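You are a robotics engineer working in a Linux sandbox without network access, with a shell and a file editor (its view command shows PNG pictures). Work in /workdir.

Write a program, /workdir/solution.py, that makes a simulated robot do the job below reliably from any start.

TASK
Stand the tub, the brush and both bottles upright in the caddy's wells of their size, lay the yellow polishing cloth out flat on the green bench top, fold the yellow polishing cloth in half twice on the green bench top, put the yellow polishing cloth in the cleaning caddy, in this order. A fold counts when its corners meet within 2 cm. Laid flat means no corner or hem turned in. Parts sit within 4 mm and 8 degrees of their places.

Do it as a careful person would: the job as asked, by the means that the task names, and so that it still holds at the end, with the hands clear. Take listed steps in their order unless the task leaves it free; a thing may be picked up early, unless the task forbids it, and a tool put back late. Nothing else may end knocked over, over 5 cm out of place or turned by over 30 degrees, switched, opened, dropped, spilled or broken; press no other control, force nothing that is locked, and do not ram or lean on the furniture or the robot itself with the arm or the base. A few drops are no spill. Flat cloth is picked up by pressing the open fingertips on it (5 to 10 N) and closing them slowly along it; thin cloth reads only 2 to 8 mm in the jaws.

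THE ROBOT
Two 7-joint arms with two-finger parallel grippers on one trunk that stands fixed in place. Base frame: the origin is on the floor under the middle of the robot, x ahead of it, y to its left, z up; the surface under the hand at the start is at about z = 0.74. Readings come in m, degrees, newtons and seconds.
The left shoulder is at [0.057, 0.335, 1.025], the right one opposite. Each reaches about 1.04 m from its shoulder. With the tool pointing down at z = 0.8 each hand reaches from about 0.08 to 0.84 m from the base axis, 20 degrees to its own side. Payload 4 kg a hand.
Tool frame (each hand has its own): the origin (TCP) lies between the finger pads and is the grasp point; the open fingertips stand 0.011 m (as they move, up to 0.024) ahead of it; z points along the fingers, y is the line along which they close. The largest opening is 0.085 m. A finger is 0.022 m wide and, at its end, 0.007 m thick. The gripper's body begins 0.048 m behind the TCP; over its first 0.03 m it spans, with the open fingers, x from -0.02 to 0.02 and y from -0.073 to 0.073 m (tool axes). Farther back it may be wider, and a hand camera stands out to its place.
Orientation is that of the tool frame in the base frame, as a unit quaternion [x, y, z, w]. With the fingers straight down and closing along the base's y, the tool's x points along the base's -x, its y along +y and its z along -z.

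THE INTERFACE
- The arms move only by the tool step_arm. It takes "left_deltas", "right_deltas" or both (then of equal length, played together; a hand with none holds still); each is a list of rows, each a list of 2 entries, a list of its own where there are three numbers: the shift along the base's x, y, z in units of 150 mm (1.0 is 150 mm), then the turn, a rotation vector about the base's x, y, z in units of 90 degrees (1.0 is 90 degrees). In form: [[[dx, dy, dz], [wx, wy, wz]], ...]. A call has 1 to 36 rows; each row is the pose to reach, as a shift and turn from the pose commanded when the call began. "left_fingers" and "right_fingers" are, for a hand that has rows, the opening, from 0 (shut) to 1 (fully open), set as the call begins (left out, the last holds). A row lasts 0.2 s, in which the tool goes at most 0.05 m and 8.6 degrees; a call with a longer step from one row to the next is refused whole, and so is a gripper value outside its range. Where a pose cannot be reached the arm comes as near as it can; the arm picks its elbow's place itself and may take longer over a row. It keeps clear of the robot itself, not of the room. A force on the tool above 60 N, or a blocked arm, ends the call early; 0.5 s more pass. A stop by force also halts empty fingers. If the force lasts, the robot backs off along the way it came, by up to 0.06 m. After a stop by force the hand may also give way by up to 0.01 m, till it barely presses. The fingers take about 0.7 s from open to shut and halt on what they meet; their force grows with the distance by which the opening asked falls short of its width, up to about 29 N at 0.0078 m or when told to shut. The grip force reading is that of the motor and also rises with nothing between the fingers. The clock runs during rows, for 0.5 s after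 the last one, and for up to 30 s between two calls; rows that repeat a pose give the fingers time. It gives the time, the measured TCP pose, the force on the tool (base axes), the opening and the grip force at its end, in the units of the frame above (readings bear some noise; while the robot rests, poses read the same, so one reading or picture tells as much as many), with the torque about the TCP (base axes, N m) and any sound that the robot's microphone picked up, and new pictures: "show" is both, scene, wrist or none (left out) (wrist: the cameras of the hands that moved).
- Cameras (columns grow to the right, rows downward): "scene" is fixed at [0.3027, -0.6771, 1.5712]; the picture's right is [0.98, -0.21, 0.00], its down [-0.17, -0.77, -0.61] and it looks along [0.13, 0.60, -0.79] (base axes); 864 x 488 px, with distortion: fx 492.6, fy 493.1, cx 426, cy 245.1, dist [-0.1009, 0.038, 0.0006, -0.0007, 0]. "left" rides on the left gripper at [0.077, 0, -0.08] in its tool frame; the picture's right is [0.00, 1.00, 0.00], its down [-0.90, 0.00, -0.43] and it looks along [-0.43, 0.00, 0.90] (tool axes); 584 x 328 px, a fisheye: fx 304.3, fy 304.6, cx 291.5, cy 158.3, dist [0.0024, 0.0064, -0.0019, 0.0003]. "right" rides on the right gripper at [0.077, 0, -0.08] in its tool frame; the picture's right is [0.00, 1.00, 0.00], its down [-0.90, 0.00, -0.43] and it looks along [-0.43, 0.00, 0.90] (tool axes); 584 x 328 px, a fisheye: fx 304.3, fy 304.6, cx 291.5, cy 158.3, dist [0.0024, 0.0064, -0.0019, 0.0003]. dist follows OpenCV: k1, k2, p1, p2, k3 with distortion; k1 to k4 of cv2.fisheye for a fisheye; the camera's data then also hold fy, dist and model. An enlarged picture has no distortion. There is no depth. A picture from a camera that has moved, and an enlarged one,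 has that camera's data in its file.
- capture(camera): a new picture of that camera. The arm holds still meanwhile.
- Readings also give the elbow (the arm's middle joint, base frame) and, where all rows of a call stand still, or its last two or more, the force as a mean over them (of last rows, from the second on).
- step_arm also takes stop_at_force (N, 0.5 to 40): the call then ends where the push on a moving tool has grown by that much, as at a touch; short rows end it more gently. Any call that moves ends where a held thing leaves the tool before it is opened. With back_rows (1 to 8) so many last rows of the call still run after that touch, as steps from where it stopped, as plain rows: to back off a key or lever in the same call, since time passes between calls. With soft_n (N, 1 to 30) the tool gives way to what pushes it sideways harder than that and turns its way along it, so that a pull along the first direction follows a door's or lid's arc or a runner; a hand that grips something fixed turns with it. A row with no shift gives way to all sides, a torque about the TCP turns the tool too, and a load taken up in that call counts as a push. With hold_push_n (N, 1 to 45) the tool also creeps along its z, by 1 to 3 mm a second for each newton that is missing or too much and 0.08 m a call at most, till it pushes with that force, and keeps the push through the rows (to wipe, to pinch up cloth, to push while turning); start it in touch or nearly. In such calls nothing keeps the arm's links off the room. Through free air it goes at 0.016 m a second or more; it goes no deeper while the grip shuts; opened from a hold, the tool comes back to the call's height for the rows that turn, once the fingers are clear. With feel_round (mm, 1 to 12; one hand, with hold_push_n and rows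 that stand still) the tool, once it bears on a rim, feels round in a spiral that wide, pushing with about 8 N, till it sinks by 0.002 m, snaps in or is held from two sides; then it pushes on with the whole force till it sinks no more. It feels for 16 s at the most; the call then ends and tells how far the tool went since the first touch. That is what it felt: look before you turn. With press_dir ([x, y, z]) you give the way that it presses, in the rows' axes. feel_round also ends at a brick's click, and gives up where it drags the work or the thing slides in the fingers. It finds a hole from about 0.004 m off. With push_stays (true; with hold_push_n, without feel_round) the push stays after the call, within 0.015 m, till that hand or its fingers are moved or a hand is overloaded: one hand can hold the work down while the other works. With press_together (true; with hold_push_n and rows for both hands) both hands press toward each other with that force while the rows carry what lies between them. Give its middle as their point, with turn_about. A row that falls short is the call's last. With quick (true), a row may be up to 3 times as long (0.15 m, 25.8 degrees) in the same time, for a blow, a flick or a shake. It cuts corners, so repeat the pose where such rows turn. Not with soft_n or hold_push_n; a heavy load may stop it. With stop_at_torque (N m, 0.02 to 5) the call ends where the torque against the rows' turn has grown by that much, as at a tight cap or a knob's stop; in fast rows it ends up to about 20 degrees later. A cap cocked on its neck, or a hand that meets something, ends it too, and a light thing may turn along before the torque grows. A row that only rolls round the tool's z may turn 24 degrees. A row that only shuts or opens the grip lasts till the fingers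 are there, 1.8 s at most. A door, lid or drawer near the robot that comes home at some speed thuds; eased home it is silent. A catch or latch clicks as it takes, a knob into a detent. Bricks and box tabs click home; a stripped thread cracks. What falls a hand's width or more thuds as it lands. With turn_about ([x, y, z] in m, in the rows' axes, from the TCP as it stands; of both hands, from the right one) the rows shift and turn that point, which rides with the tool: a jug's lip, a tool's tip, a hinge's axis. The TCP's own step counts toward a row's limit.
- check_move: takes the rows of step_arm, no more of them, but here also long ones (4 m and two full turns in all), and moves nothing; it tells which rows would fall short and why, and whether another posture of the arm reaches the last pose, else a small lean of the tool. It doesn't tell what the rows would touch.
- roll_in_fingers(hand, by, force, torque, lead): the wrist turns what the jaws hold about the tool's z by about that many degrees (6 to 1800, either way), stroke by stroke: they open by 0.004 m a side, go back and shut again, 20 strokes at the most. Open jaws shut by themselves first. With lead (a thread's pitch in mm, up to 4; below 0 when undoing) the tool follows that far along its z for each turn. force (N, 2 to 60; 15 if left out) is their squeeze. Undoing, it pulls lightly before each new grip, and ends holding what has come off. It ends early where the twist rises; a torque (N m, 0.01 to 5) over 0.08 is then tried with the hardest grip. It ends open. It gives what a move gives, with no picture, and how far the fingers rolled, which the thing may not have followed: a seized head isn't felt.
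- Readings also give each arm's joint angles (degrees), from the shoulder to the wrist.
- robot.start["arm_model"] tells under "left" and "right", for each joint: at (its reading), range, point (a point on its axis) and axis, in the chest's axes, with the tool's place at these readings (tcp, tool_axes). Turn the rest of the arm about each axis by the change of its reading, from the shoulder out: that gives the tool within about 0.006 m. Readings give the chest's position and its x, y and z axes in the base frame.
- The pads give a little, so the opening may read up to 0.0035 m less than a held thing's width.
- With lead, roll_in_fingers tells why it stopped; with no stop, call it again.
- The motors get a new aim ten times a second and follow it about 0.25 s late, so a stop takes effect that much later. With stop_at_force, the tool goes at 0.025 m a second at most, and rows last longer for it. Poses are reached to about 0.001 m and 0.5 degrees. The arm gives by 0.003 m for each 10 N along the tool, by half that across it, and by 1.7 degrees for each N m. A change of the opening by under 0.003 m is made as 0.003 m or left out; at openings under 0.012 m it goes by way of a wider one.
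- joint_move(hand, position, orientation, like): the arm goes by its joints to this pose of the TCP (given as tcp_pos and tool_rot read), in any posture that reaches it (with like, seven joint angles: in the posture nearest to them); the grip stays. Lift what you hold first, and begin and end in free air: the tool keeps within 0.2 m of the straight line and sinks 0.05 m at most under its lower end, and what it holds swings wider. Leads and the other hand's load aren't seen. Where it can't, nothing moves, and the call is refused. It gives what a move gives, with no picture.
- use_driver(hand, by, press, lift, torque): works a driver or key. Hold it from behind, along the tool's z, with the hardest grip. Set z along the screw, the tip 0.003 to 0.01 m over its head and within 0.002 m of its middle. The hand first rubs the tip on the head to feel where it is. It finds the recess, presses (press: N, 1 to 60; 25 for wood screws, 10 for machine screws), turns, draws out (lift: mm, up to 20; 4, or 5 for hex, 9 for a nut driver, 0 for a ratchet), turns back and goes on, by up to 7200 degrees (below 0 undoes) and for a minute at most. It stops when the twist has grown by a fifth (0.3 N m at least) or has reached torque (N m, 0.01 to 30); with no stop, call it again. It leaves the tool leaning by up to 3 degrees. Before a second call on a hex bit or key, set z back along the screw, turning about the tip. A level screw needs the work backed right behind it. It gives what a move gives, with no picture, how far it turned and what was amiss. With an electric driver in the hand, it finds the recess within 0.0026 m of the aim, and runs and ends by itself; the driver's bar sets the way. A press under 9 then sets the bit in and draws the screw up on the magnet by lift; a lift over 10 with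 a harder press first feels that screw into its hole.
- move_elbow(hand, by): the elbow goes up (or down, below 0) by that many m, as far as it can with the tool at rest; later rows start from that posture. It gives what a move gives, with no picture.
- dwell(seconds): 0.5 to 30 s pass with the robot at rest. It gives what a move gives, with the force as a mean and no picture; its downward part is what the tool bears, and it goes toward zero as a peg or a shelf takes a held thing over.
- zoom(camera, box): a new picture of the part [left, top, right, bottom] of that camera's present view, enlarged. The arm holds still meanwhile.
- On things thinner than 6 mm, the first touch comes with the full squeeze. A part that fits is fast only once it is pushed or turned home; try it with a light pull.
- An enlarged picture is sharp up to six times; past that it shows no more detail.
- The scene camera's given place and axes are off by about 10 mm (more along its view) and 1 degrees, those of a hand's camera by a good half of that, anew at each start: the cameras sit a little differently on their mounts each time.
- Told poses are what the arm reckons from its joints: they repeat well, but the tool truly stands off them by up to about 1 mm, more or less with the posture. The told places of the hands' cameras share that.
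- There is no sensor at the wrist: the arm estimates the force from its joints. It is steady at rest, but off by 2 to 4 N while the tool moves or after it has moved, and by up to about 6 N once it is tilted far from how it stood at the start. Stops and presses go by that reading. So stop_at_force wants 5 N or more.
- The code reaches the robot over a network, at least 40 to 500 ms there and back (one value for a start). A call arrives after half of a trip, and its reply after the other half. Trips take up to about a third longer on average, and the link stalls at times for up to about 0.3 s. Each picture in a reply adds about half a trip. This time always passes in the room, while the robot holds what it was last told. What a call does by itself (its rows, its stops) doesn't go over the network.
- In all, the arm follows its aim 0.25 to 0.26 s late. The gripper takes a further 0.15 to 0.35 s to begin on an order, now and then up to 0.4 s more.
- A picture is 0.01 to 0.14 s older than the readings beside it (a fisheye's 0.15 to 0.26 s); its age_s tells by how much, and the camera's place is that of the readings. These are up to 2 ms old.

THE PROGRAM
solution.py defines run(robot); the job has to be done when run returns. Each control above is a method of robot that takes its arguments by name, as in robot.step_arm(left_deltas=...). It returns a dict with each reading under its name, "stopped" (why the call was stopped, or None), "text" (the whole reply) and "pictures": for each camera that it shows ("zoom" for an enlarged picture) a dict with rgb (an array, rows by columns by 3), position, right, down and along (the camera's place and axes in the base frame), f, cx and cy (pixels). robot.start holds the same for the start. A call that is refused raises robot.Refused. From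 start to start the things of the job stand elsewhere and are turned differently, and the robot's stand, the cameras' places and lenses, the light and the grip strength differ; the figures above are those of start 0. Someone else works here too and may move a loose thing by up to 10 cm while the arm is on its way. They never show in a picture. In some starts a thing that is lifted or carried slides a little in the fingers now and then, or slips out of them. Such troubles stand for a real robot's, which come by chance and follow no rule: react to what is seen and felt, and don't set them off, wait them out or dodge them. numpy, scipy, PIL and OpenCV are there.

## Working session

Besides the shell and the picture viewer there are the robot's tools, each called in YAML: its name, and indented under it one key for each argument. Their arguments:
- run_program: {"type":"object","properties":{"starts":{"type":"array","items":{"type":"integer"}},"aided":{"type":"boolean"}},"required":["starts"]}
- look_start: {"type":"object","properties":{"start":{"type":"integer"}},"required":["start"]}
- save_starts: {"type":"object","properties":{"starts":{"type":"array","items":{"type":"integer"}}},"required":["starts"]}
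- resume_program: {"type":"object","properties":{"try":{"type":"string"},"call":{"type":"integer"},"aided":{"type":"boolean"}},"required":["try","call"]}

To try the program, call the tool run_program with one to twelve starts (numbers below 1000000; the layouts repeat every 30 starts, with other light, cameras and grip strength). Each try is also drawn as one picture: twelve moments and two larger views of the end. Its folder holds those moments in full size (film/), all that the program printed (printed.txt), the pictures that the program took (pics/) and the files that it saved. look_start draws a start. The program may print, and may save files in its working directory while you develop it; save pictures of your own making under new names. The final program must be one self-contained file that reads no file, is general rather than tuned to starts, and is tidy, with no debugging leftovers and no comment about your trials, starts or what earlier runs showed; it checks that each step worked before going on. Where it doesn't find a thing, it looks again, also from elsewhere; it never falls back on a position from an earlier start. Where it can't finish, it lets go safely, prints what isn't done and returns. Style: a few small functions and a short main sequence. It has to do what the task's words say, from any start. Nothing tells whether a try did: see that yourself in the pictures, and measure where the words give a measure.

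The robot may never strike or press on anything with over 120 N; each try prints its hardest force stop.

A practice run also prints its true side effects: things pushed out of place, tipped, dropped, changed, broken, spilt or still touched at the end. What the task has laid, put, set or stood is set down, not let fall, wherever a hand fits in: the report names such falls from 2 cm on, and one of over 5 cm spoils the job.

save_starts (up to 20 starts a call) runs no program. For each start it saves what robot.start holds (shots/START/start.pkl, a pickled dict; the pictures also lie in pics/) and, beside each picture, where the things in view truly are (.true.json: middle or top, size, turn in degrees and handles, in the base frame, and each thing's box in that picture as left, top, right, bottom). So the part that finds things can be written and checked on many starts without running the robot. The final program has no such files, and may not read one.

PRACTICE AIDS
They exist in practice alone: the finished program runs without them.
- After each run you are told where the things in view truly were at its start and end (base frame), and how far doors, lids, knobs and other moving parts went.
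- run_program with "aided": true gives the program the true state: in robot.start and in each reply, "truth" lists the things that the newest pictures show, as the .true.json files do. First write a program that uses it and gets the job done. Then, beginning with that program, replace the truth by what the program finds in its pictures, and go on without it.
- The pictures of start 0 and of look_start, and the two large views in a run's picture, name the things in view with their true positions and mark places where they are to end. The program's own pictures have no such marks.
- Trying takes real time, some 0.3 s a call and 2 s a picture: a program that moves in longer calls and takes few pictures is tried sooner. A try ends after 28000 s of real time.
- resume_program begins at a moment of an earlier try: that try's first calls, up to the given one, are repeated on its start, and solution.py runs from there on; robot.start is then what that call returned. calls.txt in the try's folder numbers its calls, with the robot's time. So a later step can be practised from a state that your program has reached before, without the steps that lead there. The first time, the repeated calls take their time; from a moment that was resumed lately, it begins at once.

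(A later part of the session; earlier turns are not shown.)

```bash
cd /workdir; cat dev/e21.py; cat dev/common.py
```

```text
def pinch2(rig, grips, gap, push, thickness):
    """grips: contact point of the lowest fingertip edge"""
    rise = 0.013 * (gap / OPEN) ** 2.6; down = {}
    for hand, q in grips.items():
        t = np.radians(q[4]); side = np.sign(t) * min(abs(t) / .2, 1) * .011
        down[hand] = q + np.r_[(side * np.cos(t) + rise * np.sin(t)) * unit(q[3]), thickness + side * np.sin(t) - rise * np.cos(t), 0, 0, 0]
    rig.move({hand: [q + 0.16 * UP, q + 0.02 * UP, q] for hand, q in down.items()}, gap=gap, step=0.045)
    rig.shift(grips, hold_push_n=push, wait=3)
    rig.shift(grips, hold_push_n=push, gap=0)
    rig.shift(grips, [0, 0, 0.012])
    print("RESULT   pinched", [rig.gap(hand) for hand in grips])
def carry2(rig, way, pitches, line=None, slack=0.002, **options):
    arm = rig.pose["left"][:2] - middle(rig)
    turn = 0 if line is None else nearest(line - azimuth(arm), 0, 360)
    way = [np.r_[point, np.zeros(5 - len(point)), turn * (k > 0)] for k, point in enumerate(way)]
    way[1:2] = np.linspace(way[0], way[1], int(abs(turn) // 12) + 2)[1:]
    rig.move({hand: [leaned(pose(p[:2] + side * (norm(arm) - slack / 2) * unit(azimuth(arm) + p[5]), p[2], rig.pose[hand][3] + p[5], pitch), p[3:5]) for p in way]
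              for hand, side, pitch in zip(HANDS, (1, -1), pitches)}, **options)
def h2(rig, outline, lp, rp, inset, bias):
    spine, hems = fit_quad(outline).facing(FIRST_SPINE).reshape(2, 2, 2)
    along = across(direction(spine[0] - spine[1])); left = spine.mean(axis=0); right = left - along * (along @ (left - hems.mean(axis=0)))
    m(rig, "f2 before", False); off = bias * across(along)
    pinch2(rig, {"left": pose(left + off - (.010 if lp else 0.0175) * along, BENCH, azimuth(along) - 180 * (lp > 0), lp), "right": pose(right + off + inset * along, BENCH, azimuth(along), rp)}, OPEN, 10, 0.005)
    m(rig, "f2 pinched")
    toward, top, end = unit(135), BENCH + .17, rig.spot + [.02, 0]
    carry2(rig, [(*middle(rig), top), (*(end - toward * .21), top, *(-toward * 20))], (lp, rp), 45, step=0.025)
    m(rig, "f2 hang"); rig.look("left")
    hang, height = .12, .026
    profile = ((0, hang + 0.05), (0, hang + 0.012), (0.3, hang - 0.012), (0.5, 0.8 * hang), (0.8, hang / 4 + height / 2 + .005), (0.94, height + 0.008), (1, height))
    carry2(rig, [(*(end - toward * .21 * (1 - part)), BENCH + z, *(-toward * 20)) for part, z in profile], (lp, rp), slack=0, step=.02)
    m(rig, "f2 laid")
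    rig.shift(HANDS, gap=0.025)
    rig.move({hand: [np.r_[q[:3] - rotation(q).apply([0, 0, 0.04]), q[3:]], np.r_[q[:3] - rotation(q).apply([0, 0, 0.04]) + [0, 0, .08], q[3:]]] for hand, q in rig.pose.items()}, step=0.02)
def s_lay(rig, outline, G, centre):
    far, S, Cn, _ = fit_quad(outline).facing(FIRST_SPINE); a = direction(far - S); v = across(a)
    m(rig, "f2 before", False)
    Cn = S - v * (v @ (S - Cn))
    pinch(rig, {"left": grip("left", S + (centre + .0015) * a - .0175 * v, azimuth(v)), "right": grip("right", Cn + (centre + .0015) * a + .0165 * v, azimuth(v) - 180)}, G, 8, .005, 1e-6)
    m(rig, "f2 pinched")
    L = SIDE - centre - G / 2 + .005; d = unit(0); xe = np.array([rig.spot[0] - .12, rig.spot[1] + .03]); top = BENCH + L + .05
    carry(rig, [(*(middle(rig) + .03 * a), BENCH + .1), (*(xe - .08 * d), top)], 90, step=.03)
    m(rig, "f2 hang")
    drag(rig, xe + L * d, d, L, L + .08, (0, 0), .03, step=.03)
    m(rig, "f2 laid"); rig.look("right")
    C = corners_now(rig); e = np.sort(C[:, 0])[:2].mean(); xh = middle(rig)
    Lm = xh[0] - e + .008; xf = np.array([e + SIDE - Lm - .004, xh[1]]); print("RESULT   L", L, Lm, xf)
    carry(rig, [(*(xh + t * (xf - xh)), BENCH + z) for t, z in ((.15, .055), (.4, .075), (.65, .07), (.88, .04), (1, .018), (1, .009))], slack=0, step=.02)
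    m(rig, "f2 back")
    rig.shift(HANDS, gap=0.04); m(rig, "f2 open")
    slide(rig, -(SIDE - Lm + .015) * d, BENCH + .009)
def run(robot):
    rig, st, outline = to_strip(robot); k = [3, 5, 6, 7, 8, 9, 11, 12, 13, 15, 17, 23].index(st)
    v = ((0, 50, .008, 0), (.066, .029), (35, 50, .008, -.004), (0, 35, .006, 0), (.07, .0465), (0, 50, .012, 0), (35, 50, .008, 0), (.05, .021), (0, 35, .010, 0), (.066, .029), (35, 40, .008, -.004), (0, 58, .008, 0))[k]; print("RESULT variant", v)
    (h2 if len(v) == 4 else s_lay)(rig, outline, *v); outline = see(rig, "fold2", .36, .01); m(rig, "f2 done", False)
def see(rig, tag, closest=.58, z=.003):
    outline = survey(rig, closest, BENCH + z); quad = fit_quad(outline)
    print("RESULT", tag, rig.robot.n, np.int32(quad.sides * 1000), np.int32(quad.flaws * 1000), rig.robot.cloth()); return outline
def m(rig, tag, u=None):
    rig.robot.capture(camera="scene") if u is not False else None
    th = [t for t in rig.robot.truth or [] if 'own_corners' in t]
    if not th: rig.look("right")
    if not [t for t in rig.robot.truth or [] if 'own_corners' in t]: return
    print("PHASE", tag, rig.robot.n, corners_now(rig).tolist(), [rig.gap(h) for h in HANDS], [rig.reply[h + "_gripper_force"] for h in HANDS], [np.round(rig.pose[h][:3], 4).tolist() for h in HANDS])
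def begin(robot):
    rig, st = quick_start(robot)
    if (st, 'left') not in MOUNTS:
        for hand in HANDS[::-1]: calibrate(rig, hand)
        print("MOUNT", {(st, h): np.round(rig.mount[h], 5).tolist() for h in HANDS})
    return rig, st
def right_grips(b, v):
    ib = azimuth(b.inward)
    for flip in (0, 180):
        xy, h, final = b.place + v[0] * unit(ib - 45) + v[1] * unit(ib + 45), ib - 135, 0
        q = grip("right", xy, h + flip, 360)
        yield 1e-5 * flip + 5e-5 * abs(q[4]), q, final + flip
def left_grips(a):
    ia = azimuth(a.inward)
    for k, side in enumerate((-45, 45)):
        for flip in (0, 180):
            q = grip("left", a.place + 0.009 * unit(ia + side) + 0.013 * unit(ia - side), ia + side + flip, 360)
            yield 4e-4 * k + 1e-6 * flip + 5e-5 * abs(q[4]), q, -90 + 90 * k + flip
def pass1(rig, outline, v):
    rig.spreads += 1; options = []
    for pair in combinations(find_corners(outline), 2):
        a, b = sorted(pair, key=lambda corner: -corner.place @ unit(65))
        along, length = direction(a.place - b.place), norm(a.place - b.place)
        cost = a.flaw + b.flaw + 0.002 * (along[1] < 0.4) + 0.02 * length + 0.1 * (length < 0.11)
        for l, r in product(left_grips(a), right_grips(b, v)):
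            if feasible(rig, {"left": l[1], "right": r[1]}): options.append((cost + l[0] + r[0], l, r))
    _, l, r = min(options, key=lambda o: o[0])
    C = corners_now(rig)
    print("RESULT   grips", rig.spot, np.round(l[1], 3).tolist(), l[2], np.round(r[1], 3).tolist(), r[2], [int(np.argmin(norm(C[:, :2] - q[:2]))) for q in (l[1], r[1])])
    pinch(rig, {"left": l[1], "right": r[1]}, 0.04, 7)
    carry(rig, [(*middle(rig), 0.9), (*rig.spot, 1.1)])
    arm = rig.pose["left"][:2] - middle(rig); half = norm(arm)
    ends = {hand: rig.spot + [0, side * max(half, .09)] for hand, side in zip(HANDS, (1, -1))}
    final = {hand: nearest(o[2], easy_heading(hand, ends[hand]), 360) for hand, o in zip(HANDS, (l, r))}
    if abs(final["left"] - rig.pose["left"][3]) > 180: final["left"] = nearest(final["left"], rig.pose["left"][3], 360)
    if abs(final["right"] - rig.pose["right"][3]) > 180: final["right"] = nearest(final["right"], rig.pose["right"][3], 360)
    spare = np.r_[direction(arm) * max(0.1 - norm(arm), 0), 0, 0, 0, 0]
    rig.move({"left": rig.pose["left"] + spare, "right": rig.pose["right"] - spare}, step=0.01)
    half = norm(rig.pose["left"][:2] - middle(rig))
    rig.move({hand: pose(rig.spot + [0, side * half], 1.1, final[hand]) for hand, side in zip(HANDS, (1, -1))})
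    rig.move({hand: pose(rig.spot + [0, side * max(half, .12)], 1.1, final[hand]) for hand, side in zip(HANDS, (1, -1))}, step=.005, stop_at_force=6)
    print("RESULT   span %.3f" % norm(rig.pose["left"][:2] - rig.pose["right"][:2]), final, [rig.gap(hand) for hand in HANDS])
    lay_out(rig, rig.spot - [0, .02], 1, 0.25)
def transfer(rig, outline, leans, tag, caddy):
    if caddy: locate_caddy(rig)
    right, left = fit_quad(outline).facing(SECOND_SPINE)[1::-1]
    along = direction(left - right); inward = -.035 * across(along)
    m(rig, tag + " before", None if caddy else False)
    pinch(rig, {"left": grip("left", left - 0.0195 * along + inward, azimuth(along)), "right": grip("right", right + 0.0195 * along + inward, azimuth(along) - 180)}, OPEN, 10, 0.009, 1e-6)
    m(rig, tag + " pinched")
    if caddy: toward = -unit(rig.caddy.turn); end = rig.caddy.place(-0.035, 0.042); z = .97
    else: toward = unit(135); end = rig.spot - .02 * toward; z = .9
    carry(rig, [(*middle(rig), z), (*(end - 0.145 * toward), z, *(-leans[0] * toward))], azimuth(toward) - 90, step=0.03)
    m(rig, tag + " hang")
    drag(rig, end, toward, .088, 0.145, leans, 0.01 + .004 * caddy, pitch=8 * caddy, step=0.015)
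    m(rig, tag + " laid")
    rig.shift(HANDS, gap=0.04, wait=2)
    m(rig, tag + " open")
    rig.shift(HANDS, [*(0.04 * toward), .004], step=0.01)
def to_strip(robot):
    rig, st = begin(robot); outline = see(rig, "heap")
    for n in range(3):
        try: pass1(rig, outline, (.026, .012)) if n == 0 else spread(rig, outline)
        except Trouble as t: print("Trying again", t); let_go(rig)
        outline = see(rig, "spread")
        if n and lies_as(outline, SIDE, SIDE, .012): break
    else: raise Trouble("not flat")
    fold_once(rig, outline)
    return rig, st, see(rig, "fold1", .36, .006)
```

run_program:
  starts: [3,5,6,7,8,9,11,12,13,15,17,23]
  aided: true

```text
start 3: the program ran to its end; ended at 199 s after 76 calls; force stops 0; side effects: none; picture: runs/034_start3/film.png
truly, at the start (base frame, m): cleaning caddy middle [0.553, 0.17, 0.754], turned -91.0 degrees; green swab tub middle [0.357, 0.254, 0.78], turned -90.0 degrees; blue screen spray middle [0.357, 0.124, 0.792], turned -90.0 degrees; red keyboard brush middle [0.357, 0.186, 0.78], turned -90.0 degrees; orange dropper bottle middle [0.358, 0.066, 0.779], turned -90.0 degrees; yellow polishing cloth middle [0.495, -0.237, 0.759], its own corners [[0.562, -0.26, 0.741], [0.572, -0.166, 0.741], [0.405, -0.254, 0.741], [0.491, -0.363, 0.741]], 25% lying open; green bench top top [0.63, -0.255, 0.74], turned -90.0 degrees; cleaning caddy top [0.554, 0.204, 0.744], turned -91.0 degrees; bottle tray middle [0.357, 0.166, 0.744], turned -90.0 degrees
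truly, at the end (base frame, m): cleaning caddy middle [0.553, 0.17, 0.754], turned -91.0 degrees; green swab tub middle [0.357, 0.254, 0.78], turned -90.0 degrees; blue screen spray middle [0.357, 0.124, 0.792], turned -90.0 degrees; red keyboard brush middle [0.357, 0.186, 0.78], turned -90.0 degrees; orange dropper bottle middle [0.358, 0.066, 0.779], turned -90.0 degrees; yellow polishing cloth middle [0.534, -0.215, 0.747], its own corners [[0.522, -0.324, 0.741], [0.528, -0.288, 0.741], [0.533, -0.321, 0.741], [0.541, -0.322, 0.742]], 27% lying open; green bench top top [0.63, -0.255, 0.74], turned -90.0 degrees; cleaning caddy top [0.554, 0.204, 0.744], turned -91.0 degrees

start 5: the program ran to its end; ended at 206 s after 79 calls; force stops 0; side effects: none; picture: runs/034_start5/film.png
truly, at the start (base frame, m): cleaning caddy middle [0.555, 0.17, 0.754], turned -90.0 degrees; green swab tub middle [0.361, 0.256, 0.78], turned -90.0 degrees; blue screen spray middle [0.361, 0.126, 0.792], turned -90.0 degrees; red keyboard brush middle [0.361, 0.188, 0.78], turned -90.0 degrees; orange dropper bottle middle [0.36, 0.068, 0.779], turned -90.0 degrees; yellow polishing cloth middle [0.495, -0.237, 0.759], its own corners [[0.562, -0.26, 0.741], [0.572, -0.166, 0.741], [0.405, -0.254, 0.741], [0.491, -0.363, 0.741]], 25% lying open; green bench top top [0.63, -0.255, 0.74], turned -90.0 degrees; cleaning caddy top [0.555, 0.204, 0.744], turned -90.0 degrees; bottle tray middle [0.361, 0.168, 0.744], turned -90.0 degrees
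truly, at the end (base frame, m): cleaning caddy middle [0.555, 0.17, 0.754], turned -90.0 degrees; green swab tub middle [0.361, 0.256, 0.78], turned -90.0 degrees; blue screen spray middle [0.361, 0.126, 0.792], turned -90.0 degrees; red keyboard brush middle [0.361, 0.188, 0.78], turned -90.0 degrees; orange dropper bottle middle [0.36, 0.068, 0.779], turned -90.0 degrees; yellow polishing cloth middle [0.439, -0.151, 0.746], its own corners [[0.374, -0.231, 0.741], [0.408, -0.226, 0.745], [0.415, -0.224, 0.745], [0.37, -0.22, 0.742]], 24% lying open; green bench top top [0.63, -0.255, 0.74], turned -90.0 degrees; cleaning caddy top [0.555, 0.204, 0.744], turned -90.0 degrees; bottle tray middle [0.361, 0.168, 0.744], turned -90.0 degrees

start 6: the program ran to its end; ended at 199 s after 76 calls; force stops 0; side effects: none; picture: runs/034_start6/film.png
truly, at the start (base frame, m): cleaning caddy middle [0.549, 0.18, 0.754], turned -90.0 degrees; green swab tub middle [0.351, 0.28, 0.78], turned -88.0 degrees; blue screen spray middle [0.355, 0.15, 0.792], turned -88.0 degrees; red keyboard brush middle [0.353, 0.212, 0.78], turned -88.0 degrees; orange dropper bottle middle [0.357, 0.092, 0.779], turned -88.0 degrees; yellow polishing cloth middle [0.495, -0.237, 0.759], its own corners [[0.562, -0.26, 0.741], [0.572, -0.166, 0.741], [0.405, -0.254, 0.741], [0.491, -0.363, 0.741]], 25% lying open; green bench top top [0.63, -0.255, 0.74], turned -90.0 degrees; cleaning caddy top [0.549, 0.214, 0.744], turned -90.0 degrees; bottle tray middle [0.354, 0.192, 0.744], turned -88.0 degrees
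truly, at the end (base frame, m): cleaning caddy middle [0.549, 0.18, 0.754], turned -90.0 degrees; green swab tub middle [0.351, 0.28, 0.78], turned -88.0 degrees; blue screen spray middle [0.355, 0.15, 0.792], turned -88.0 degrees; red keyboard brush middle [0.353, 0.212, 0.78], turned -88.0 degrees; orange dropper bottle middle [0.357, 0.092, 0.779], turned -88.0 degrees; yellow polishing cloth middle [0.545, -0.193, 0.751], its own corners [[0.538, -0.293, 0.742], [0.524, -0.29, 0.745], [0.551, -0.302, 0.741], [0.605, -0.269, 0.745]], 26% lying open; green bench top top [0.63, -0.255, 0.74], turned -90.0 degrees; cleaning caddy top [0.549, 0.214, 0.744], turned -90.0 degrees; bottle tray middle [0.354, 0.192, 0.744], turned -88.0 degrees

start 7: the program ran to its end; ended at 214 s after 79 calls; force stops 0; side effects: none; picture: runs/034_start7/film.png
truly, at the start (base frame, m): cleaning caddy middle [0.44, 0.168, 0.754], turned -88.0 degrees; green swab tub middle [0.268, 0.258, 0.78], turned -90.0 degrees; blue screen spray middle [0.268, 0.128, 0.792], turned -90.0 degrees; red keyboard brush middle [0.268, 0.19, 0.78], turned -90.0 degrees; orange dropper bottle middle [0.268, 0.07, 0.779], turned -90.0 degrees; yellow polishing cloth middle [0.395, -0.237, 0.759], its own corners [[0.462, -0.26, 0.741], [0.472, -0.166, 0.741], [0.305, -0.254, 0.741], [0.391, -0.363, 0.741]], 25% lying open; green bench top top [0.53, -0.255, 0.74], turned -90.0 degrees; cleaning caddy top [0.439, 0.202, 0.744], turned -88.0 degrees; bottle tray middle [0.268, 0.17, 0.744], turned -90.0 degrees
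truly, at the end (base frame, m): cleaning caddy middle [0.44, 0.168, 0.754], turned -88.0 degrees; green swab tub middle [0.268, 0.258, 0.78], turned -90.0 degrees; blue screen spray middle [0.268, 0.128, 0.792], turned -90.0 degrees; red keyboard brush middle [0.268, 0.19, 0.78], turned -90.0 degrees; orange dropper bottle middle [0.268, 0.07, 0.779], turned -90.0 degrees; yellow polishing cloth middle [0.539, -0.216, 0.745], its own corners [[0.538, -0.325, 0.741], [0.516, -0.314, 0.744], [0.545, -0.321, 0.741], [0.55, -0.321, 0.743]], 27% lying open; green bench top top [0.53, -0.255, 0.74], turned -90.0 degrees; cleaning caddy top [0.439, 0.202, 0.744], turned -88.0 degrees

start 8: the program ran to its end; ended at 213 s after 82 calls; force stops 0; side effects: none; picture: runs/034_start8/film.png
truly, at the start (base frame, m): cleaning caddy middle [0.6, 0.162, 0.754], turned -90.0 degrees; green swab tub middle [0.403, 0.246, 0.78], turned -90.0 degrees; blue screen spray middle [0.404, 0.116, 0.792], turned -90.0 degrees; red keyboard brush middle [0.404, 0.178, 0.78], turned -90.0 degrees; orange dropper bottle middle [0.405, 0.058, 0.779], turned -90.0 degrees; yellow polishing cloth middle [0.545, -0.237, 0.759], its own corners [[0.612, -0.26, 0.741], [0.622, -0.166, 0.741], [0.455, -0.254, 0.741], [0.541, -0.363, 0.741]], 25% lying open; green bench top top [0.68, -0.255, 0.74], turned -90.0 degrees; cleaning caddy top [0.6, 0.196, 0.744], turned -90.0 degrees; bottle tray middle [0.404, 0.158, 0.744], turned -90.0 degrees
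truly, at the end (base frame, m): cleaning caddy middle [0.6, 0.162, 0.754], turned -90.0 degrees; green swab tub middle [0.403, 0.246, 0.78], turned -90.0 degrees; blue screen spray middle [0.404, 0.116, 0.792], turned -90.0 degrees; red keyboard brush middle [0.404, 0.178, 0.78], turned -90.0 degrees; orange dropper bottle middle [0.405, 0.058, 0.779], turned -90.0 degrees; yellow polishing cloth middle [0.446, -0.149, 0.747], its own corners [[0.367, -0.212, 0.742], [0.422, -0.225, 0.741], [0.427, -0.225, 0.743], [0.362, -0.197, 0.742]], 25% lying open; green bench top top [0.68, -0.255, 0.74], turned -90.0 degrees; cleaning caddy top [0.6, 0.196, 0.744], turned -90.0 degrees; bottle tray middle [0.404, 0.158, 0.744], turned -90.0 degrees

start 9: the program ran to its end; ended at 197 s after 76 calls; force stops 0; side effects: none; picture: runs/034_start9/film.png
truly, at the start (base frame, m): cleaning caddy middle [0.502, 0.157, 0.754], turned -88.0 degrees; green swab tub middle [0.311, 0.287, 0.78], turned -88.0 degrees; blue screen spray middle [0.315, 0.157, 0.792], turned -88.0 degrees; red keyboard brush middle [0.313, 0.219, 0.78], turned -88.0 degrees; orange dropper bottle middle [0.317, 0.099, 0.779], turned -88.0 degrees; yellow polishing cloth middle [0.445, -0.237, 0.759], its own corners [[0.512, -0.26, 0.741], [0.522, -0.166, 0.741], [0.355, -0.254, 0.741], [0.441, -0.363, 0.741]], 25% lying open; green bench top top [0.58, -0.255, 0.74], turned -90.0 degrees; cleaning caddy top [0.501, 0.191, 0.744], turned -88.0 degrees; bottle tray middle [0.314, 0.199, 0.744], turned -88.0 degrees
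truly, at the end (base frame, m): cleaning caddy middle [0.502, 0.157, 0.754], turned -88.0 degrees; green swab tub middle [0.311, 0.287, 0.78], turned -88.0 degrees; blue screen spray middle [0.315, 0.157, 0.792], turned -88.0 degrees; red keyboard brush middle [0.313, 0.219, 0.78], turned -88.0 degrees; orange dropper bottle middle [0.317, 0.099, 0.779], turned -88.0 degrees; yellow polishing cloth middle [0.537, -0.23, 0.745], its own corners [[0.534, -0.342, 0.743], [0.524, -0.322, 0.741], [0.55, -0.332, 0.741], [0.541, -0.341, 0.742]], 28% lying open; green bench top top [0.58, -0.255, 0.74], turned -90.0 degrees; cleaning caddy top [0.501, 0.191, 0.744], turned -88.0 degrees; bottle tray middle [0.314, 0.199, 0.744], turned -88.0 degrees

start 11: the program ran to its end; ended at 195 s after 76 calls; force stops 0; side effects: none; picture: runs/034_start11/film.png
truly, at the start (base frame, m): cleaning caddy middle [0.555, 0.22, 0.754], turned -90.0 degrees; green swab tub middle [0.363, 0.331, 0.78], turned -90.0 degrees; blue screen spray middle [0.362, 0.201, 0.792], turned -90.0 degrees; red keyboard brush middle [0.363, 0.263, 0.78], turned -90.0 degrees; orange dropper bottle middle [0.362, 0.143, 0.779], turned -90.0 degrees; yellow polishing cloth middle [0.495, -0.187, 0.759], its own corners [[0.562, -0.21, 0.741], [0.572, -0.116, 0.741], [0.405, -0.204, 0.741], [0.491, -0.313, 0.741]], 25% lying open; green bench top top [0.63, -0.205, 0.74], turned -90.0 degrees; cleaning caddy top [0.555, 0.254, 0.744], turned -90.0 degrees; bottle tray middle [0.362, 0.243, 0.744], turned -90.0 degrees
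truly, at the end (base frame, m): cleaning caddy middle [0.555, 0.22, 0.754], turned -90.0 degrees; green swab tub middle [0.363, 0.331, 0.78], turned -90.0 degrees; blue screen spray middle [0.362, 0.201, 0.792], turned -90.0 degrees; red keyboard brush middle [0.363, 0.263, 0.78], turned -90.0 degrees; orange dropper bottle middle [0.362, 0.143, 0.779], turned -90.0 degrees; yellow polishing cloth middle [0.537, -0.154, 0.745], its own corners [[0.532, -0.267, 0.742], [0.517, -0.242, 0.741], [0.541, -0.257, 0.741], [0.536, -0.264, 0.743]], 28% lying open; green bench top top [0.63, -0.205, 0.74], turned -90.0 degrees; cleaning caddy top [0.555, 0.254, 0.744], turned -90.0 degrees; bottle tray middle [0.362, 0.243, 0.744], turned -90.0 degrees

start 12: the program ran to its end; ended at 212 s after 82 calls; force stops 0; side effects: none; picture: runs/034_start12/film.png
truly, at the start (base frame, m): cleaning caddy middle [0.443, 0.207, 0.754], turned -91.0 degrees; green swab tub middle [0.257, 0.243, 0.78], turned -93.0 degrees; blue screen spray middle [0.25, 0.113, 0.792], turned -93.0 degrees; red keyboard brush middle [0.253, 0.175, 0.78], turned -93.0 degrees; orange dropper bottle middle [0.247, 0.055, 0.779], turned -93.0 degrees; yellow polishing cloth middle [0.395, -0.237, 0.759], its own corners [[0.462, -0.26, 0.741], [0.472, -0.166, 0.741], [0.305, -0.254, 0.741], [0.391, -0.363, 0.741]], 25% lying open; green bench top top [0.53, -0.255, 0.74], turned -90.0 degrees; cleaning caddy top [0.444, 0.241, 0.744], turned -91.0 degrees; bottle tray middle [0.252, 0.155, 0.744], turned -93.0 degrees
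truly, at the end (base frame, m): cleaning caddy middle [0.443, 0.207, 0.754], turned -91.0 degrees; green swab tub middle [0.257, 0.243, 0.78], turned -93.0 degrees; blue screen spray middle [0.25, 0.113, 0.792], turned -93.0 degrees; red keyboard brush middle [0.253, 0.175, 0.78], turned -93.0 degrees; orange dropper bottle middle [0.247, 0.055, 0.779], turned -93.0 degrees; yellow polishing cloth middle [0.433, -0.117, 0.746], its own corners [[0.375, -0.202, 0.742], [0.369, -0.19, 0.745], [0.382, -0.158, 0.744], [0.37, -0.188, 0.743]], 25% lying open; green bench top top [0.53, -0.255, 0.74], turned -90.0 degrees; cleaning caddy top [0.444, 0.241, 0.744], turned -91.0 degrees; bottle tray middle [0.252, 0.155, 0.744], turned -93.0 degrees

start 13: the program ran to its end; ended at 200 s after 76 calls; force stops 0; side effects: none; picture: runs/034_start13/film.png
truly, at the start (base frame, m): cleaning caddy middle [0.495, 0.158, 0.754], turned -91.0 degrees; green swab tub middle [0.308, 0.288, 0.78], turned -90.0 degrees; blue screen spray middle [0.309, 0.158, 0.792], turned -90.0 degrees; red keyboard brush middle [0.308, 0.22, 0.78], turned -90.0 degrees; orange dropper bottle middle [0.309, 0.1, 0.779], turned -90.0 degrees; yellow polishing cloth middle [0.445, -0.237, 0.759], its own corners [[0.512, -0.26, 0.741], [0.522, -0.166, 0.741], [0.355, -0.254, 0.741], [0.441, -0.363, 0.741]], 25% lying open; green bench top top [0.58, -0.255, 0.74], turned -90.0 degrees; cleaning caddy top [0.496, 0.192, 0.744], turned -91.0 degrees; bottle tray middle [0.308, 0.2, 0.744], turned -90.0 degrees
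truly, at the end (base frame, m): cleaning caddy middle [0.495, 0.158, 0.754], turned -91.0 degrees; green swab tub middle [0.308, 0.288, 0.78], turned -90.0 degrees; blue screen spray middle [0.309, 0.158, 0.792], turned -90.0 degrees; red keyboard brush middle [0.308, 0.22, 0.78], turned -90.0 degrees; orange dropper bottle middle [0.309, 0.1, 0.779], turned -90.0 degrees; yellow polishing cloth middle [0.538, -0.223, 0.745], its own corners [[0.536, -0.335, 0.741], [0.518, -0.318, 0.742], [0.542, -0.326, 0.741], [0.546, -0.329, 0.743]], 27% lying open; green bench top top [0.58, -0.255, 0.74], turned -90.0 degrees; cleaning caddy top [0.496, 0.192, 0.744], turned -91.0 degrees; bottle tray middle [0.308, 0.2, 0.744], turned -90.0 degrees

start 15: the program ran to its end; ended at 215 s after 82 calls; force stops 0; side effects: none; picture: runs/034_start15/film.png
truly, at the start (base frame, m): cleaning caddy middle [0.499, 0.114, 0.754], turned -90.0 degrees; green swab tub middle [0.324, 0.199, 0.78], turned -91.0 degrees; blue screen spray middle [0.32, 0.069, 0.792], turned -91.0 degrees; red keyboard brush middle [0.322, 0.131, 0.78], turned -91.0 degrees; orange dropper bottle middle [0.319, 0.011, 0.779], turned -91.0 degrees; yellow polishing cloth middle [0.445, -0.287, 0.759], its own corners [[0.512, -0.31, 0.741], [0.522, -0.216, 0.741], [0.355, -0.304, 0.741], [0.441, -0.413, 0.741]], 25% lying open; green bench top top [0.58, -0.305, 0.74], turned -90.0 degrees; cleaning caddy top [0.5, 0.148, 0.744], turned -90.0 degrees; bottle tray middle [0.321, 0.111, 0.744], turned -91.0 degrees
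truly, at the end (base frame, m): cleaning caddy middle [0.499, 0.114, 0.754], turned -90.0 degrees; green swab tub middle [0.324, 0.199, 0.78], turned -91.0 degrees; blue screen spray middle [0.32, 0.069, 0.792], turned -91.0 degrees; red keyboard brush middle [0.322, 0.131, 0.78], turned -91.0 degrees; orange dropper bottle middle [0.319, 0.011, 0.779], turned -91.0 degrees; yellow polishing cloth middle [0.408, -0.201, 0.746], its own corners [[0.34, -0.287, 0.742], [0.378, -0.279, 0.743], [0.397, -0.275, 0.744], [0.333, -0.272, 0.742]], 26% lying open; green bench top top [0.58, -0.305, 0.74], turned -90.0 degrees; cleaning caddy top [0.5, 0.148, 0.744], turned -90.0 degrees; bottle tray middle [0.321, 0.111, 0.744], turned -91.0 degrees

start 17: the program ran to its end; ended at 214 s after 76 calls; force stops 0; side effects: none; picture: runs/034_start17/film.png
truly, at the start (base frame, m): cleaning caddy middle [0.543, 0.221, 0.754], turned -87.0 degrees; green swab tub middle [0.362, 0.31, 0.78], turned -94.0 degrees; blue screen spray middle [0.353, 0.18, 0.792], turned -94.0 degrees; red keyboard brush middle [0.357, 0.242, 0.78], turned -94.0 degrees; orange dropper bottle middle [0.349, 0.122, 0.779], turned -94.0 degrees; yellow polishing cloth middle [0.495, -0.187, 0.759], its own corners [[0.562, -0.21, 0.741], [0.572, -0.116, 0.741], [0.405, -0.204, 0.741], [0.491, -0.313, 0.741]], 25% lying open; green bench top top [0.63, -0.205, 0.74], turned -90.0 degrees; cleaning caddy top [0.542, 0.255, 0.744], turned -87.0 degrees; bottle tray middle [0.356, 0.222, 0.744], turned -94.0 degrees
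truly, at the end (base frame, m): cleaning caddy middle [0.543, 0.221, 0.754], turned -87.0 degrees; green swab tub middle [0.362, 0.31, 0.78], turned -94.0 degrees; blue screen spray middle [0.353, 0.18, 0.792], turned -94.0 degrees; red keyboard brush middle [0.357, 0.242, 0.78], turned -94.0 degrees; orange dropper bottle middle [0.349, 0.122, 0.779], turned -94.0 degrees; yellow polishing cloth middle [0.538, -0.153, 0.748], its own corners [[0.537, -0.257, 0.747], [0.524, -0.247, 0.743], [0.559, -0.258, 0.741], [0.544, -0.254, 0.75]], 26% lying open; green bench top top [0.63, -0.205, 0.74], turned -90.0 degrees; cleaning caddy top [0.542, 0.255, 0.744], turned -87.0 degrees; bottle tray middle [0.356, 0.222, 0.744], turned -94.0 degrees

start 23: the program ran to its end; ended at 195 s after 76 calls; force stops 0; side effects: none; picture: runs/034_start23/film.png
truly, at the start (base frame, m): cleaning caddy middle [0.505, 0.27, 0.754], turned -90.0 degrees; green swab tub middle [0.331, 0.367, 0.78], turned -91.0 degrees; blue screen spray middle [0.329, 0.237, 0.792], turned -91.0 degrees; red keyboard brush middle [0.33, 0.299, 0.78], turned -91.0 degrees; orange dropper bottle middle [0.327, 0.179, 0.779], turned -91.0 degrees; yellow polishing cloth middle [0.445, -0.137, 0.759], its own corners [[0.512, -0.16, 0.741], [0.522, -0.066, 0.741], [0.355, -0.154, 0.741], [0.441, -0.263, 0.741]], 25% lying open; green bench top top [0.58, -0.155, 0.74], turned -90.0 degrees; cleaning caddy top [0.505, 0.304, 0.744], turned -90.0 degrees; bottle tray middle [0.33, 0.279, 0.744], turned -91.0 degrees
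truly, at the end (base frame, m): cleaning caddy middle [0.505, 0.27, 0.754], turned -90.0 degrees; green swab tub middle [0.331, 0.367, 0.78], turned -91.0 degrees; blue screen spray middle [0.329, 0.237, 0.792], turned -91.0 degrees; red keyboard brush middle [0.33, 0.299, 0.78], turned -91.0 degrees; orange dropper bottle middle [0.327, 0.179, 0.779], turned -91.0 degrees; yellow polishing cloth middle [0.538, -0.109, 0.748], its own corners [[0.543, -0.222, 0.741], [0.521, -0.191, 0.741], [0.54, -0.214, 0.741], [0.55, -0.216, 0.741]], 27% lying open; green bench top top [0.58, -0.155, 0.74], turned -90.0 degrees; cleaning caddy top [0.505, 0.304, 0.744], turned -90.0 degrees; bottle tray middle [0.33, 0.279, 0.744], turned -91.0 degrees
```

```bash
cd /workdir; python3 dev/t_ph.py 034 | head -150; cat dev/t_ph.py; cat dev/t_f3.py
```

```text
== 3
  RESULT variant (0, 50, 0.008, 0)
   f2 before  inner-outer: near(4,3) far(-4,5)
   f2 pinched inner-outer: near(16,3) far(10,15) len near 106 far 112 g4.0/27 4.8/26
   f2 hang    u [ -2   7   8 -13] v [-7  6 -2  4] max 48 g4.0/27 4.3/27
   f2 laid    u [  1  13   7 -21] v [-13   1  -4  16] max 36
   f2 done    u [  1  13   7 -20] v [-14   1  -4  16] max 36
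== 5
  RESULT variant (0.066, 0.029)
   f2 before  inner-outer: near(4,4) far(-5,5)
   f2 pinched inner-outer: near(-1,7) far(-4,5) len near 1 far 256 g4.0/43 4.4/43
   f2 hang    u [ 129  128 -125 -133] v [ 3  9 -4 -8] max 262 g4.0/43 4.4/43
   f2 laid    u [-77 -88  81  84] v [-87 -82  87  82] max 239
   f2 back    u [-15 -25  18  22] v [-24 -19  24  19] max 62
   f2 open    u [-11 -22  19  14] v [-21 -16  23  13] max 56
   f2 done    u [ -8 -19  16  12] v [-17 -12  17  11] max 45
== 6
  RESULT variant (35, 50, 0.008, -0.004)
   f2 before  inner-outer: near(2,2) far(-5,5)
   f2 pinched inner-outer: near(4,2) far(0,5) len near 122 far 110 g4.8/20 5.1/20
   f2 hang    u [-14   6  12  -4] v [ -5  42 -17 -21] max 105 g3.8/20 5.1/20
   f2 laid    u [ -9  23   6 -21] v [-16  51 -13 -23] max 85
   f2 done    u [ -8  22   7 -21] v [-15  49 -12 -23] max 83
== 7
  RESULT variant (0, 35, 0.006, 0)
   f2 before  inner-outer: near(4,2) far(-5,7)
   f2 pinched inner-outer: near(21,6) far(10,14) len near 100 far 108 g4.1/32 4.8/22
   f2 hang    u [  1   5   8 -12] v [-3  8  1 -7] max 44 g3.6/33 4.8/22
   f2 laid    u [  5   9   5 -19] v [ -3   8   5 -10] max 33
   f2 done    u [  4  10   6 -19] v [ -3   8   5 -11] max 34
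== 8
  RESULT variant (0.07, 0.0465)
   f2 before  inner-outer: near(4,2) far(-5,4)
   f2 pinched inner-outer: near(12,4) far(-4,2) len near 18 far 237 g4.4/5 12.4/36
   f2 hang    u [ 106  107  -99 -115] v [ 10  11 -10 -11] max 224 g3.2/39 12.4/36
   f2 laid    u [-71 -84  71  83] v [-69 -62  62  69] max 212
   f2 back    u [-25 -39  36  28] v [-22 -16  24  14] max 84
   f2 open    u [-25 -39  38  26] v [-22 -15  24  13] max 86
   f2 done    u [-21 -36  30  27] v [-18 -10  16  12] max 70
== 9
  RESULT variant (0, 50, 0.012, 0)
   f2 before  inner-outer: near(4,3) far(-3,5)
   f2 pinched inner-outer: near(9,0) far(-2,5) len near 100 far 122 g5.6/7 4.4/11
   f2 hang    u [ -2   5   9 -11] v [-1 -2  3 -1] max 22 g5.6/5 4.1/12
   f2 laid    u [  4   7   7 -18] v [-8 -2 11  0] max 26
   f2 done    u [  3   7   7 -18] v [-8 -2 11 -1] max 27
== 11
  RESULT variant (35, 50, 0.008, 0)
   f2 before  inner-outer: near(1,3) far(-2,5)
   f2 pinched inner-outer: near(6,1) far(0,5) len near 114 far 122 g4.3/14 8.4/23
   f2 hang    u [-1  3  5 -7] v [-4  1  4 -1] max 27 g4.0/23 4.8/14
   f2 laid    u [  7   8   6 -21] v [-7 -1  8  1] max 28
   f2 done    u [  7   8   6 -21] v [-6 -1  7  1] max 29
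== 12
  RESULT variant (0.05, 0.021)
   f2 before  inner-outer: near(5,5) far(-5,6)
   f2 pinched inner-outer: near(12,5) far(-5,4) len near 1 far 270 g4.7/4 3.5/9
   f2 hang    u [ 136  135 -122 -148] v [ 0 14 -9 -5] max 284 g4.7/4 3.5/8
   f2 laid    u [-75 -89  77  87] v [-95 -89  90  93] max 256
   f2 back    u [ -2 -15   1  15] v [-21 -15  15  21] max 51
   f2 open    u [  2 -11   0   8] v [-18 -11  17  12] max 34
   f2 done    u [ 13   0 -13   0] v [-12  -5  24  -7] max 44
== 13
  RESULT variant (0, 35, 0.01, 0)
   f2 before  inner-outer: near(3,8) far(-6,6)
   f2 pinched inner-outer: near(18,12) far(3,11) len near 103 far 115 g5.3/11 4.6/23
   f2 hang    u [ 1  4  5 -9] v [-5  7  3 -5] max 26 g3.8/23 4.6/23
   f2 laid    u [  6   9   4 -19] v [-5  6  5 -7] max 31
   f2 done    u [  6   9   4 -19] v [-5  6  5 -6] max 30
== 15
  RESULT variant (0.066, 0.029)
   f2 before  inner-outer: near(4,3) far(-4,5)
   f2 pinched inner-outer: near(-1,4) far(-4,5) len near 0 far 254 g4.8/23 4.1/22
   f2 hang    u [ 128  128 -124 -131] v [  6  14  -8 -12] max 260 g4.8/23 4.1/22
   f2 laid    u [-75 -90  82  84] v [-85 -80  84  81] max 239
   f2 back    u [-15 -30  21  24] v [-25 -20  24  21] max 67
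   f2 open    u [-12 -27  22  17] v [-22 -17  24  14] max 63
   f2 done    u [ -9 -25  22  12] v [-22 -16  27  11] max 64
== 17
  RESULT variant (35, 40, 0.008, -0.004)
   f2 before  inner-outer: near(2,2) far(-6,6)
   f2 pinched inner-outer: near(4,2) far(-2,7) len near 120 far 110 g4.5/39 3.6/40
   f2 hang    u [-8 -5 11  2] v [-3  0  4 -1] max 40 g4.5/40 3.6/40
   f2 laid    u [ -1   2  15 -17] v [-5  2  9 -7] max 35
   f2 done    u [ -1   2  16 -17] v [-5  2 10 -7] max 36
== 23
  RESULT variant (0, 58, 0.008, 0)
   f2 before  inner-outer: near(1,5) far(-4,6)
   f2 pinched inner-outer: near(18,1) far(-4,5) len near 99 far 124 g3.5/42 3.8/43
   f2 hang    u [  3   6   7 -15] v [ 0  0 -3  3] max 26 g3.5/43 3.8/43
   f2 laid    u [ 12  12   3 -26] v [-6  5 -1  2] max 39
   f2 done    u [ 11  12   3 -26] v [-5  4 -1  2] max 38
import re,glob,sys,numpy as np
def unit(a): return np.array([np.cos(np.radians(a)),np.sin(np.radians(a)),0])
for d in sorted(glob.glob(f'/workdir/runs/{sys.argv[1]}_start*'),key=lambda d:int(d.split('start')[1])):
    print('==',d.split('start')[1])
    for l in open(d+'/log.txt'):
        if l.startswith('RESULT variant') or l.startswith('Trying') or 'Trouble' in l[:12] or 'Error' in l: print(' ',l.strip()[:100])
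        m=re.match(r'PHASE (\w+) (\w+) (\d+) (\[\[.*?\]\]) (\[.*?\]) (\[.*?\]) (.*)',l)
        if not m: continue
        if len(sys.argv)>2 and not re.search(sys.argv[2],m[1]+' '+m[2]): continue
        C=np.array(eval(m[4])); H=np.array(eval(m[7])); g=np.array(eval(m[5]))*1000; f=eval(m[6])
        u,v=unit(-45),unit(45)
        if m[1]=='f2' and m[2] in('before','pinched'):
            a=unit(160); b=unit(70); s='inner-outer: near(%d,%d) far(%d,%d)'%tuple(np.round(1000*np.array([(C[2]-C[1])@a,(C[2]-C[1])@b,-(C[3]-C[0])@a,(C[3]-C[0])@b])))
            if m[2]=='pinched': s+=' len near %d far %d'%(1000*(C[1]-H[1])@a,-1000*(C[0]-H[1])@a)
        else:
            if m[2]=='hang': u=np.array([0,0,-1.])
            D=C[[0,3,2,1]]; D=D-D.mean(0); s='u '+str(np.int32(np.round(1000*D@u)))+' v '+str(np.int32(np.round(1000*D@v)))+' max %d'%(1000*max(np.linalg.norm(a-b) for a in C for b in C))
        print('  ',m[1],m[2].ljust(7),s,*([f'g{g[0]:.1f}/{f[0]:.0f} {g[1]:.1f}/{f[1]:.0f}'] if m[2] in('pinched','hang') else []))
import re,glob,sys,numpy as np
def unit(a): return np.array([np.cos(np.radians(a)),np.sin(np.radians(a)),0])
rows=[]
for b in sys.argv[1:]:
  for d in glob.glob(f'/workdir/runs/{b}_start*'):
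    P={}
    for l in open(d+'/log.txt'):
        if l.startswith('RESULT variant'): var=l.strip()[15:]
        m=re.match(r'PHASE (\w+) (\w+) (\d+) (\[\[.*?\]\]) (\[.*?\]) (\[.*?\]) (.*)',l)
        if m and m[1]=='f2': P[m[2]]=(np.array(eval(m[4])),np.array(eval(m[7])),np.array(eval(m[5])),int(m[3]))
    if 'hang' not in P or 'before' not in P or 'pinched' not in P: continue
    C=P['before'][0]; 
    if np.linalg.norm(C[0]-C[3])>.1: continue
    a=C[1]-C[0]; a[2]=0; a/=np.linalg.norm(a); H=P['pinched'][1]; Cp=P['pinched'][0]; Ch=P['hang'][0]
    mv=1000*(Cp-C)@a
    rows.append((1000*(H[1]-(C[2]+C[3])/2)@a,d.split('/')[-1],var,'grip-outer %.1f'%(1000*(H[1]-(C[0]+C[1])/2)@a),'left-outer %.1f'%(1000*(H[0]-(C[0]+C[1])/2)@a),'moved c0 %d c3 %d c2 %d c1 %d'%tuple(mv[[0,3,2,1]]),'hang len',np.int32(1000*(.91-Ch[[0,3,2,1],2])),'pic',P['hang'][3]))
for r in sorted(rows): print('%.1f'%r[0],*r[1:])
```

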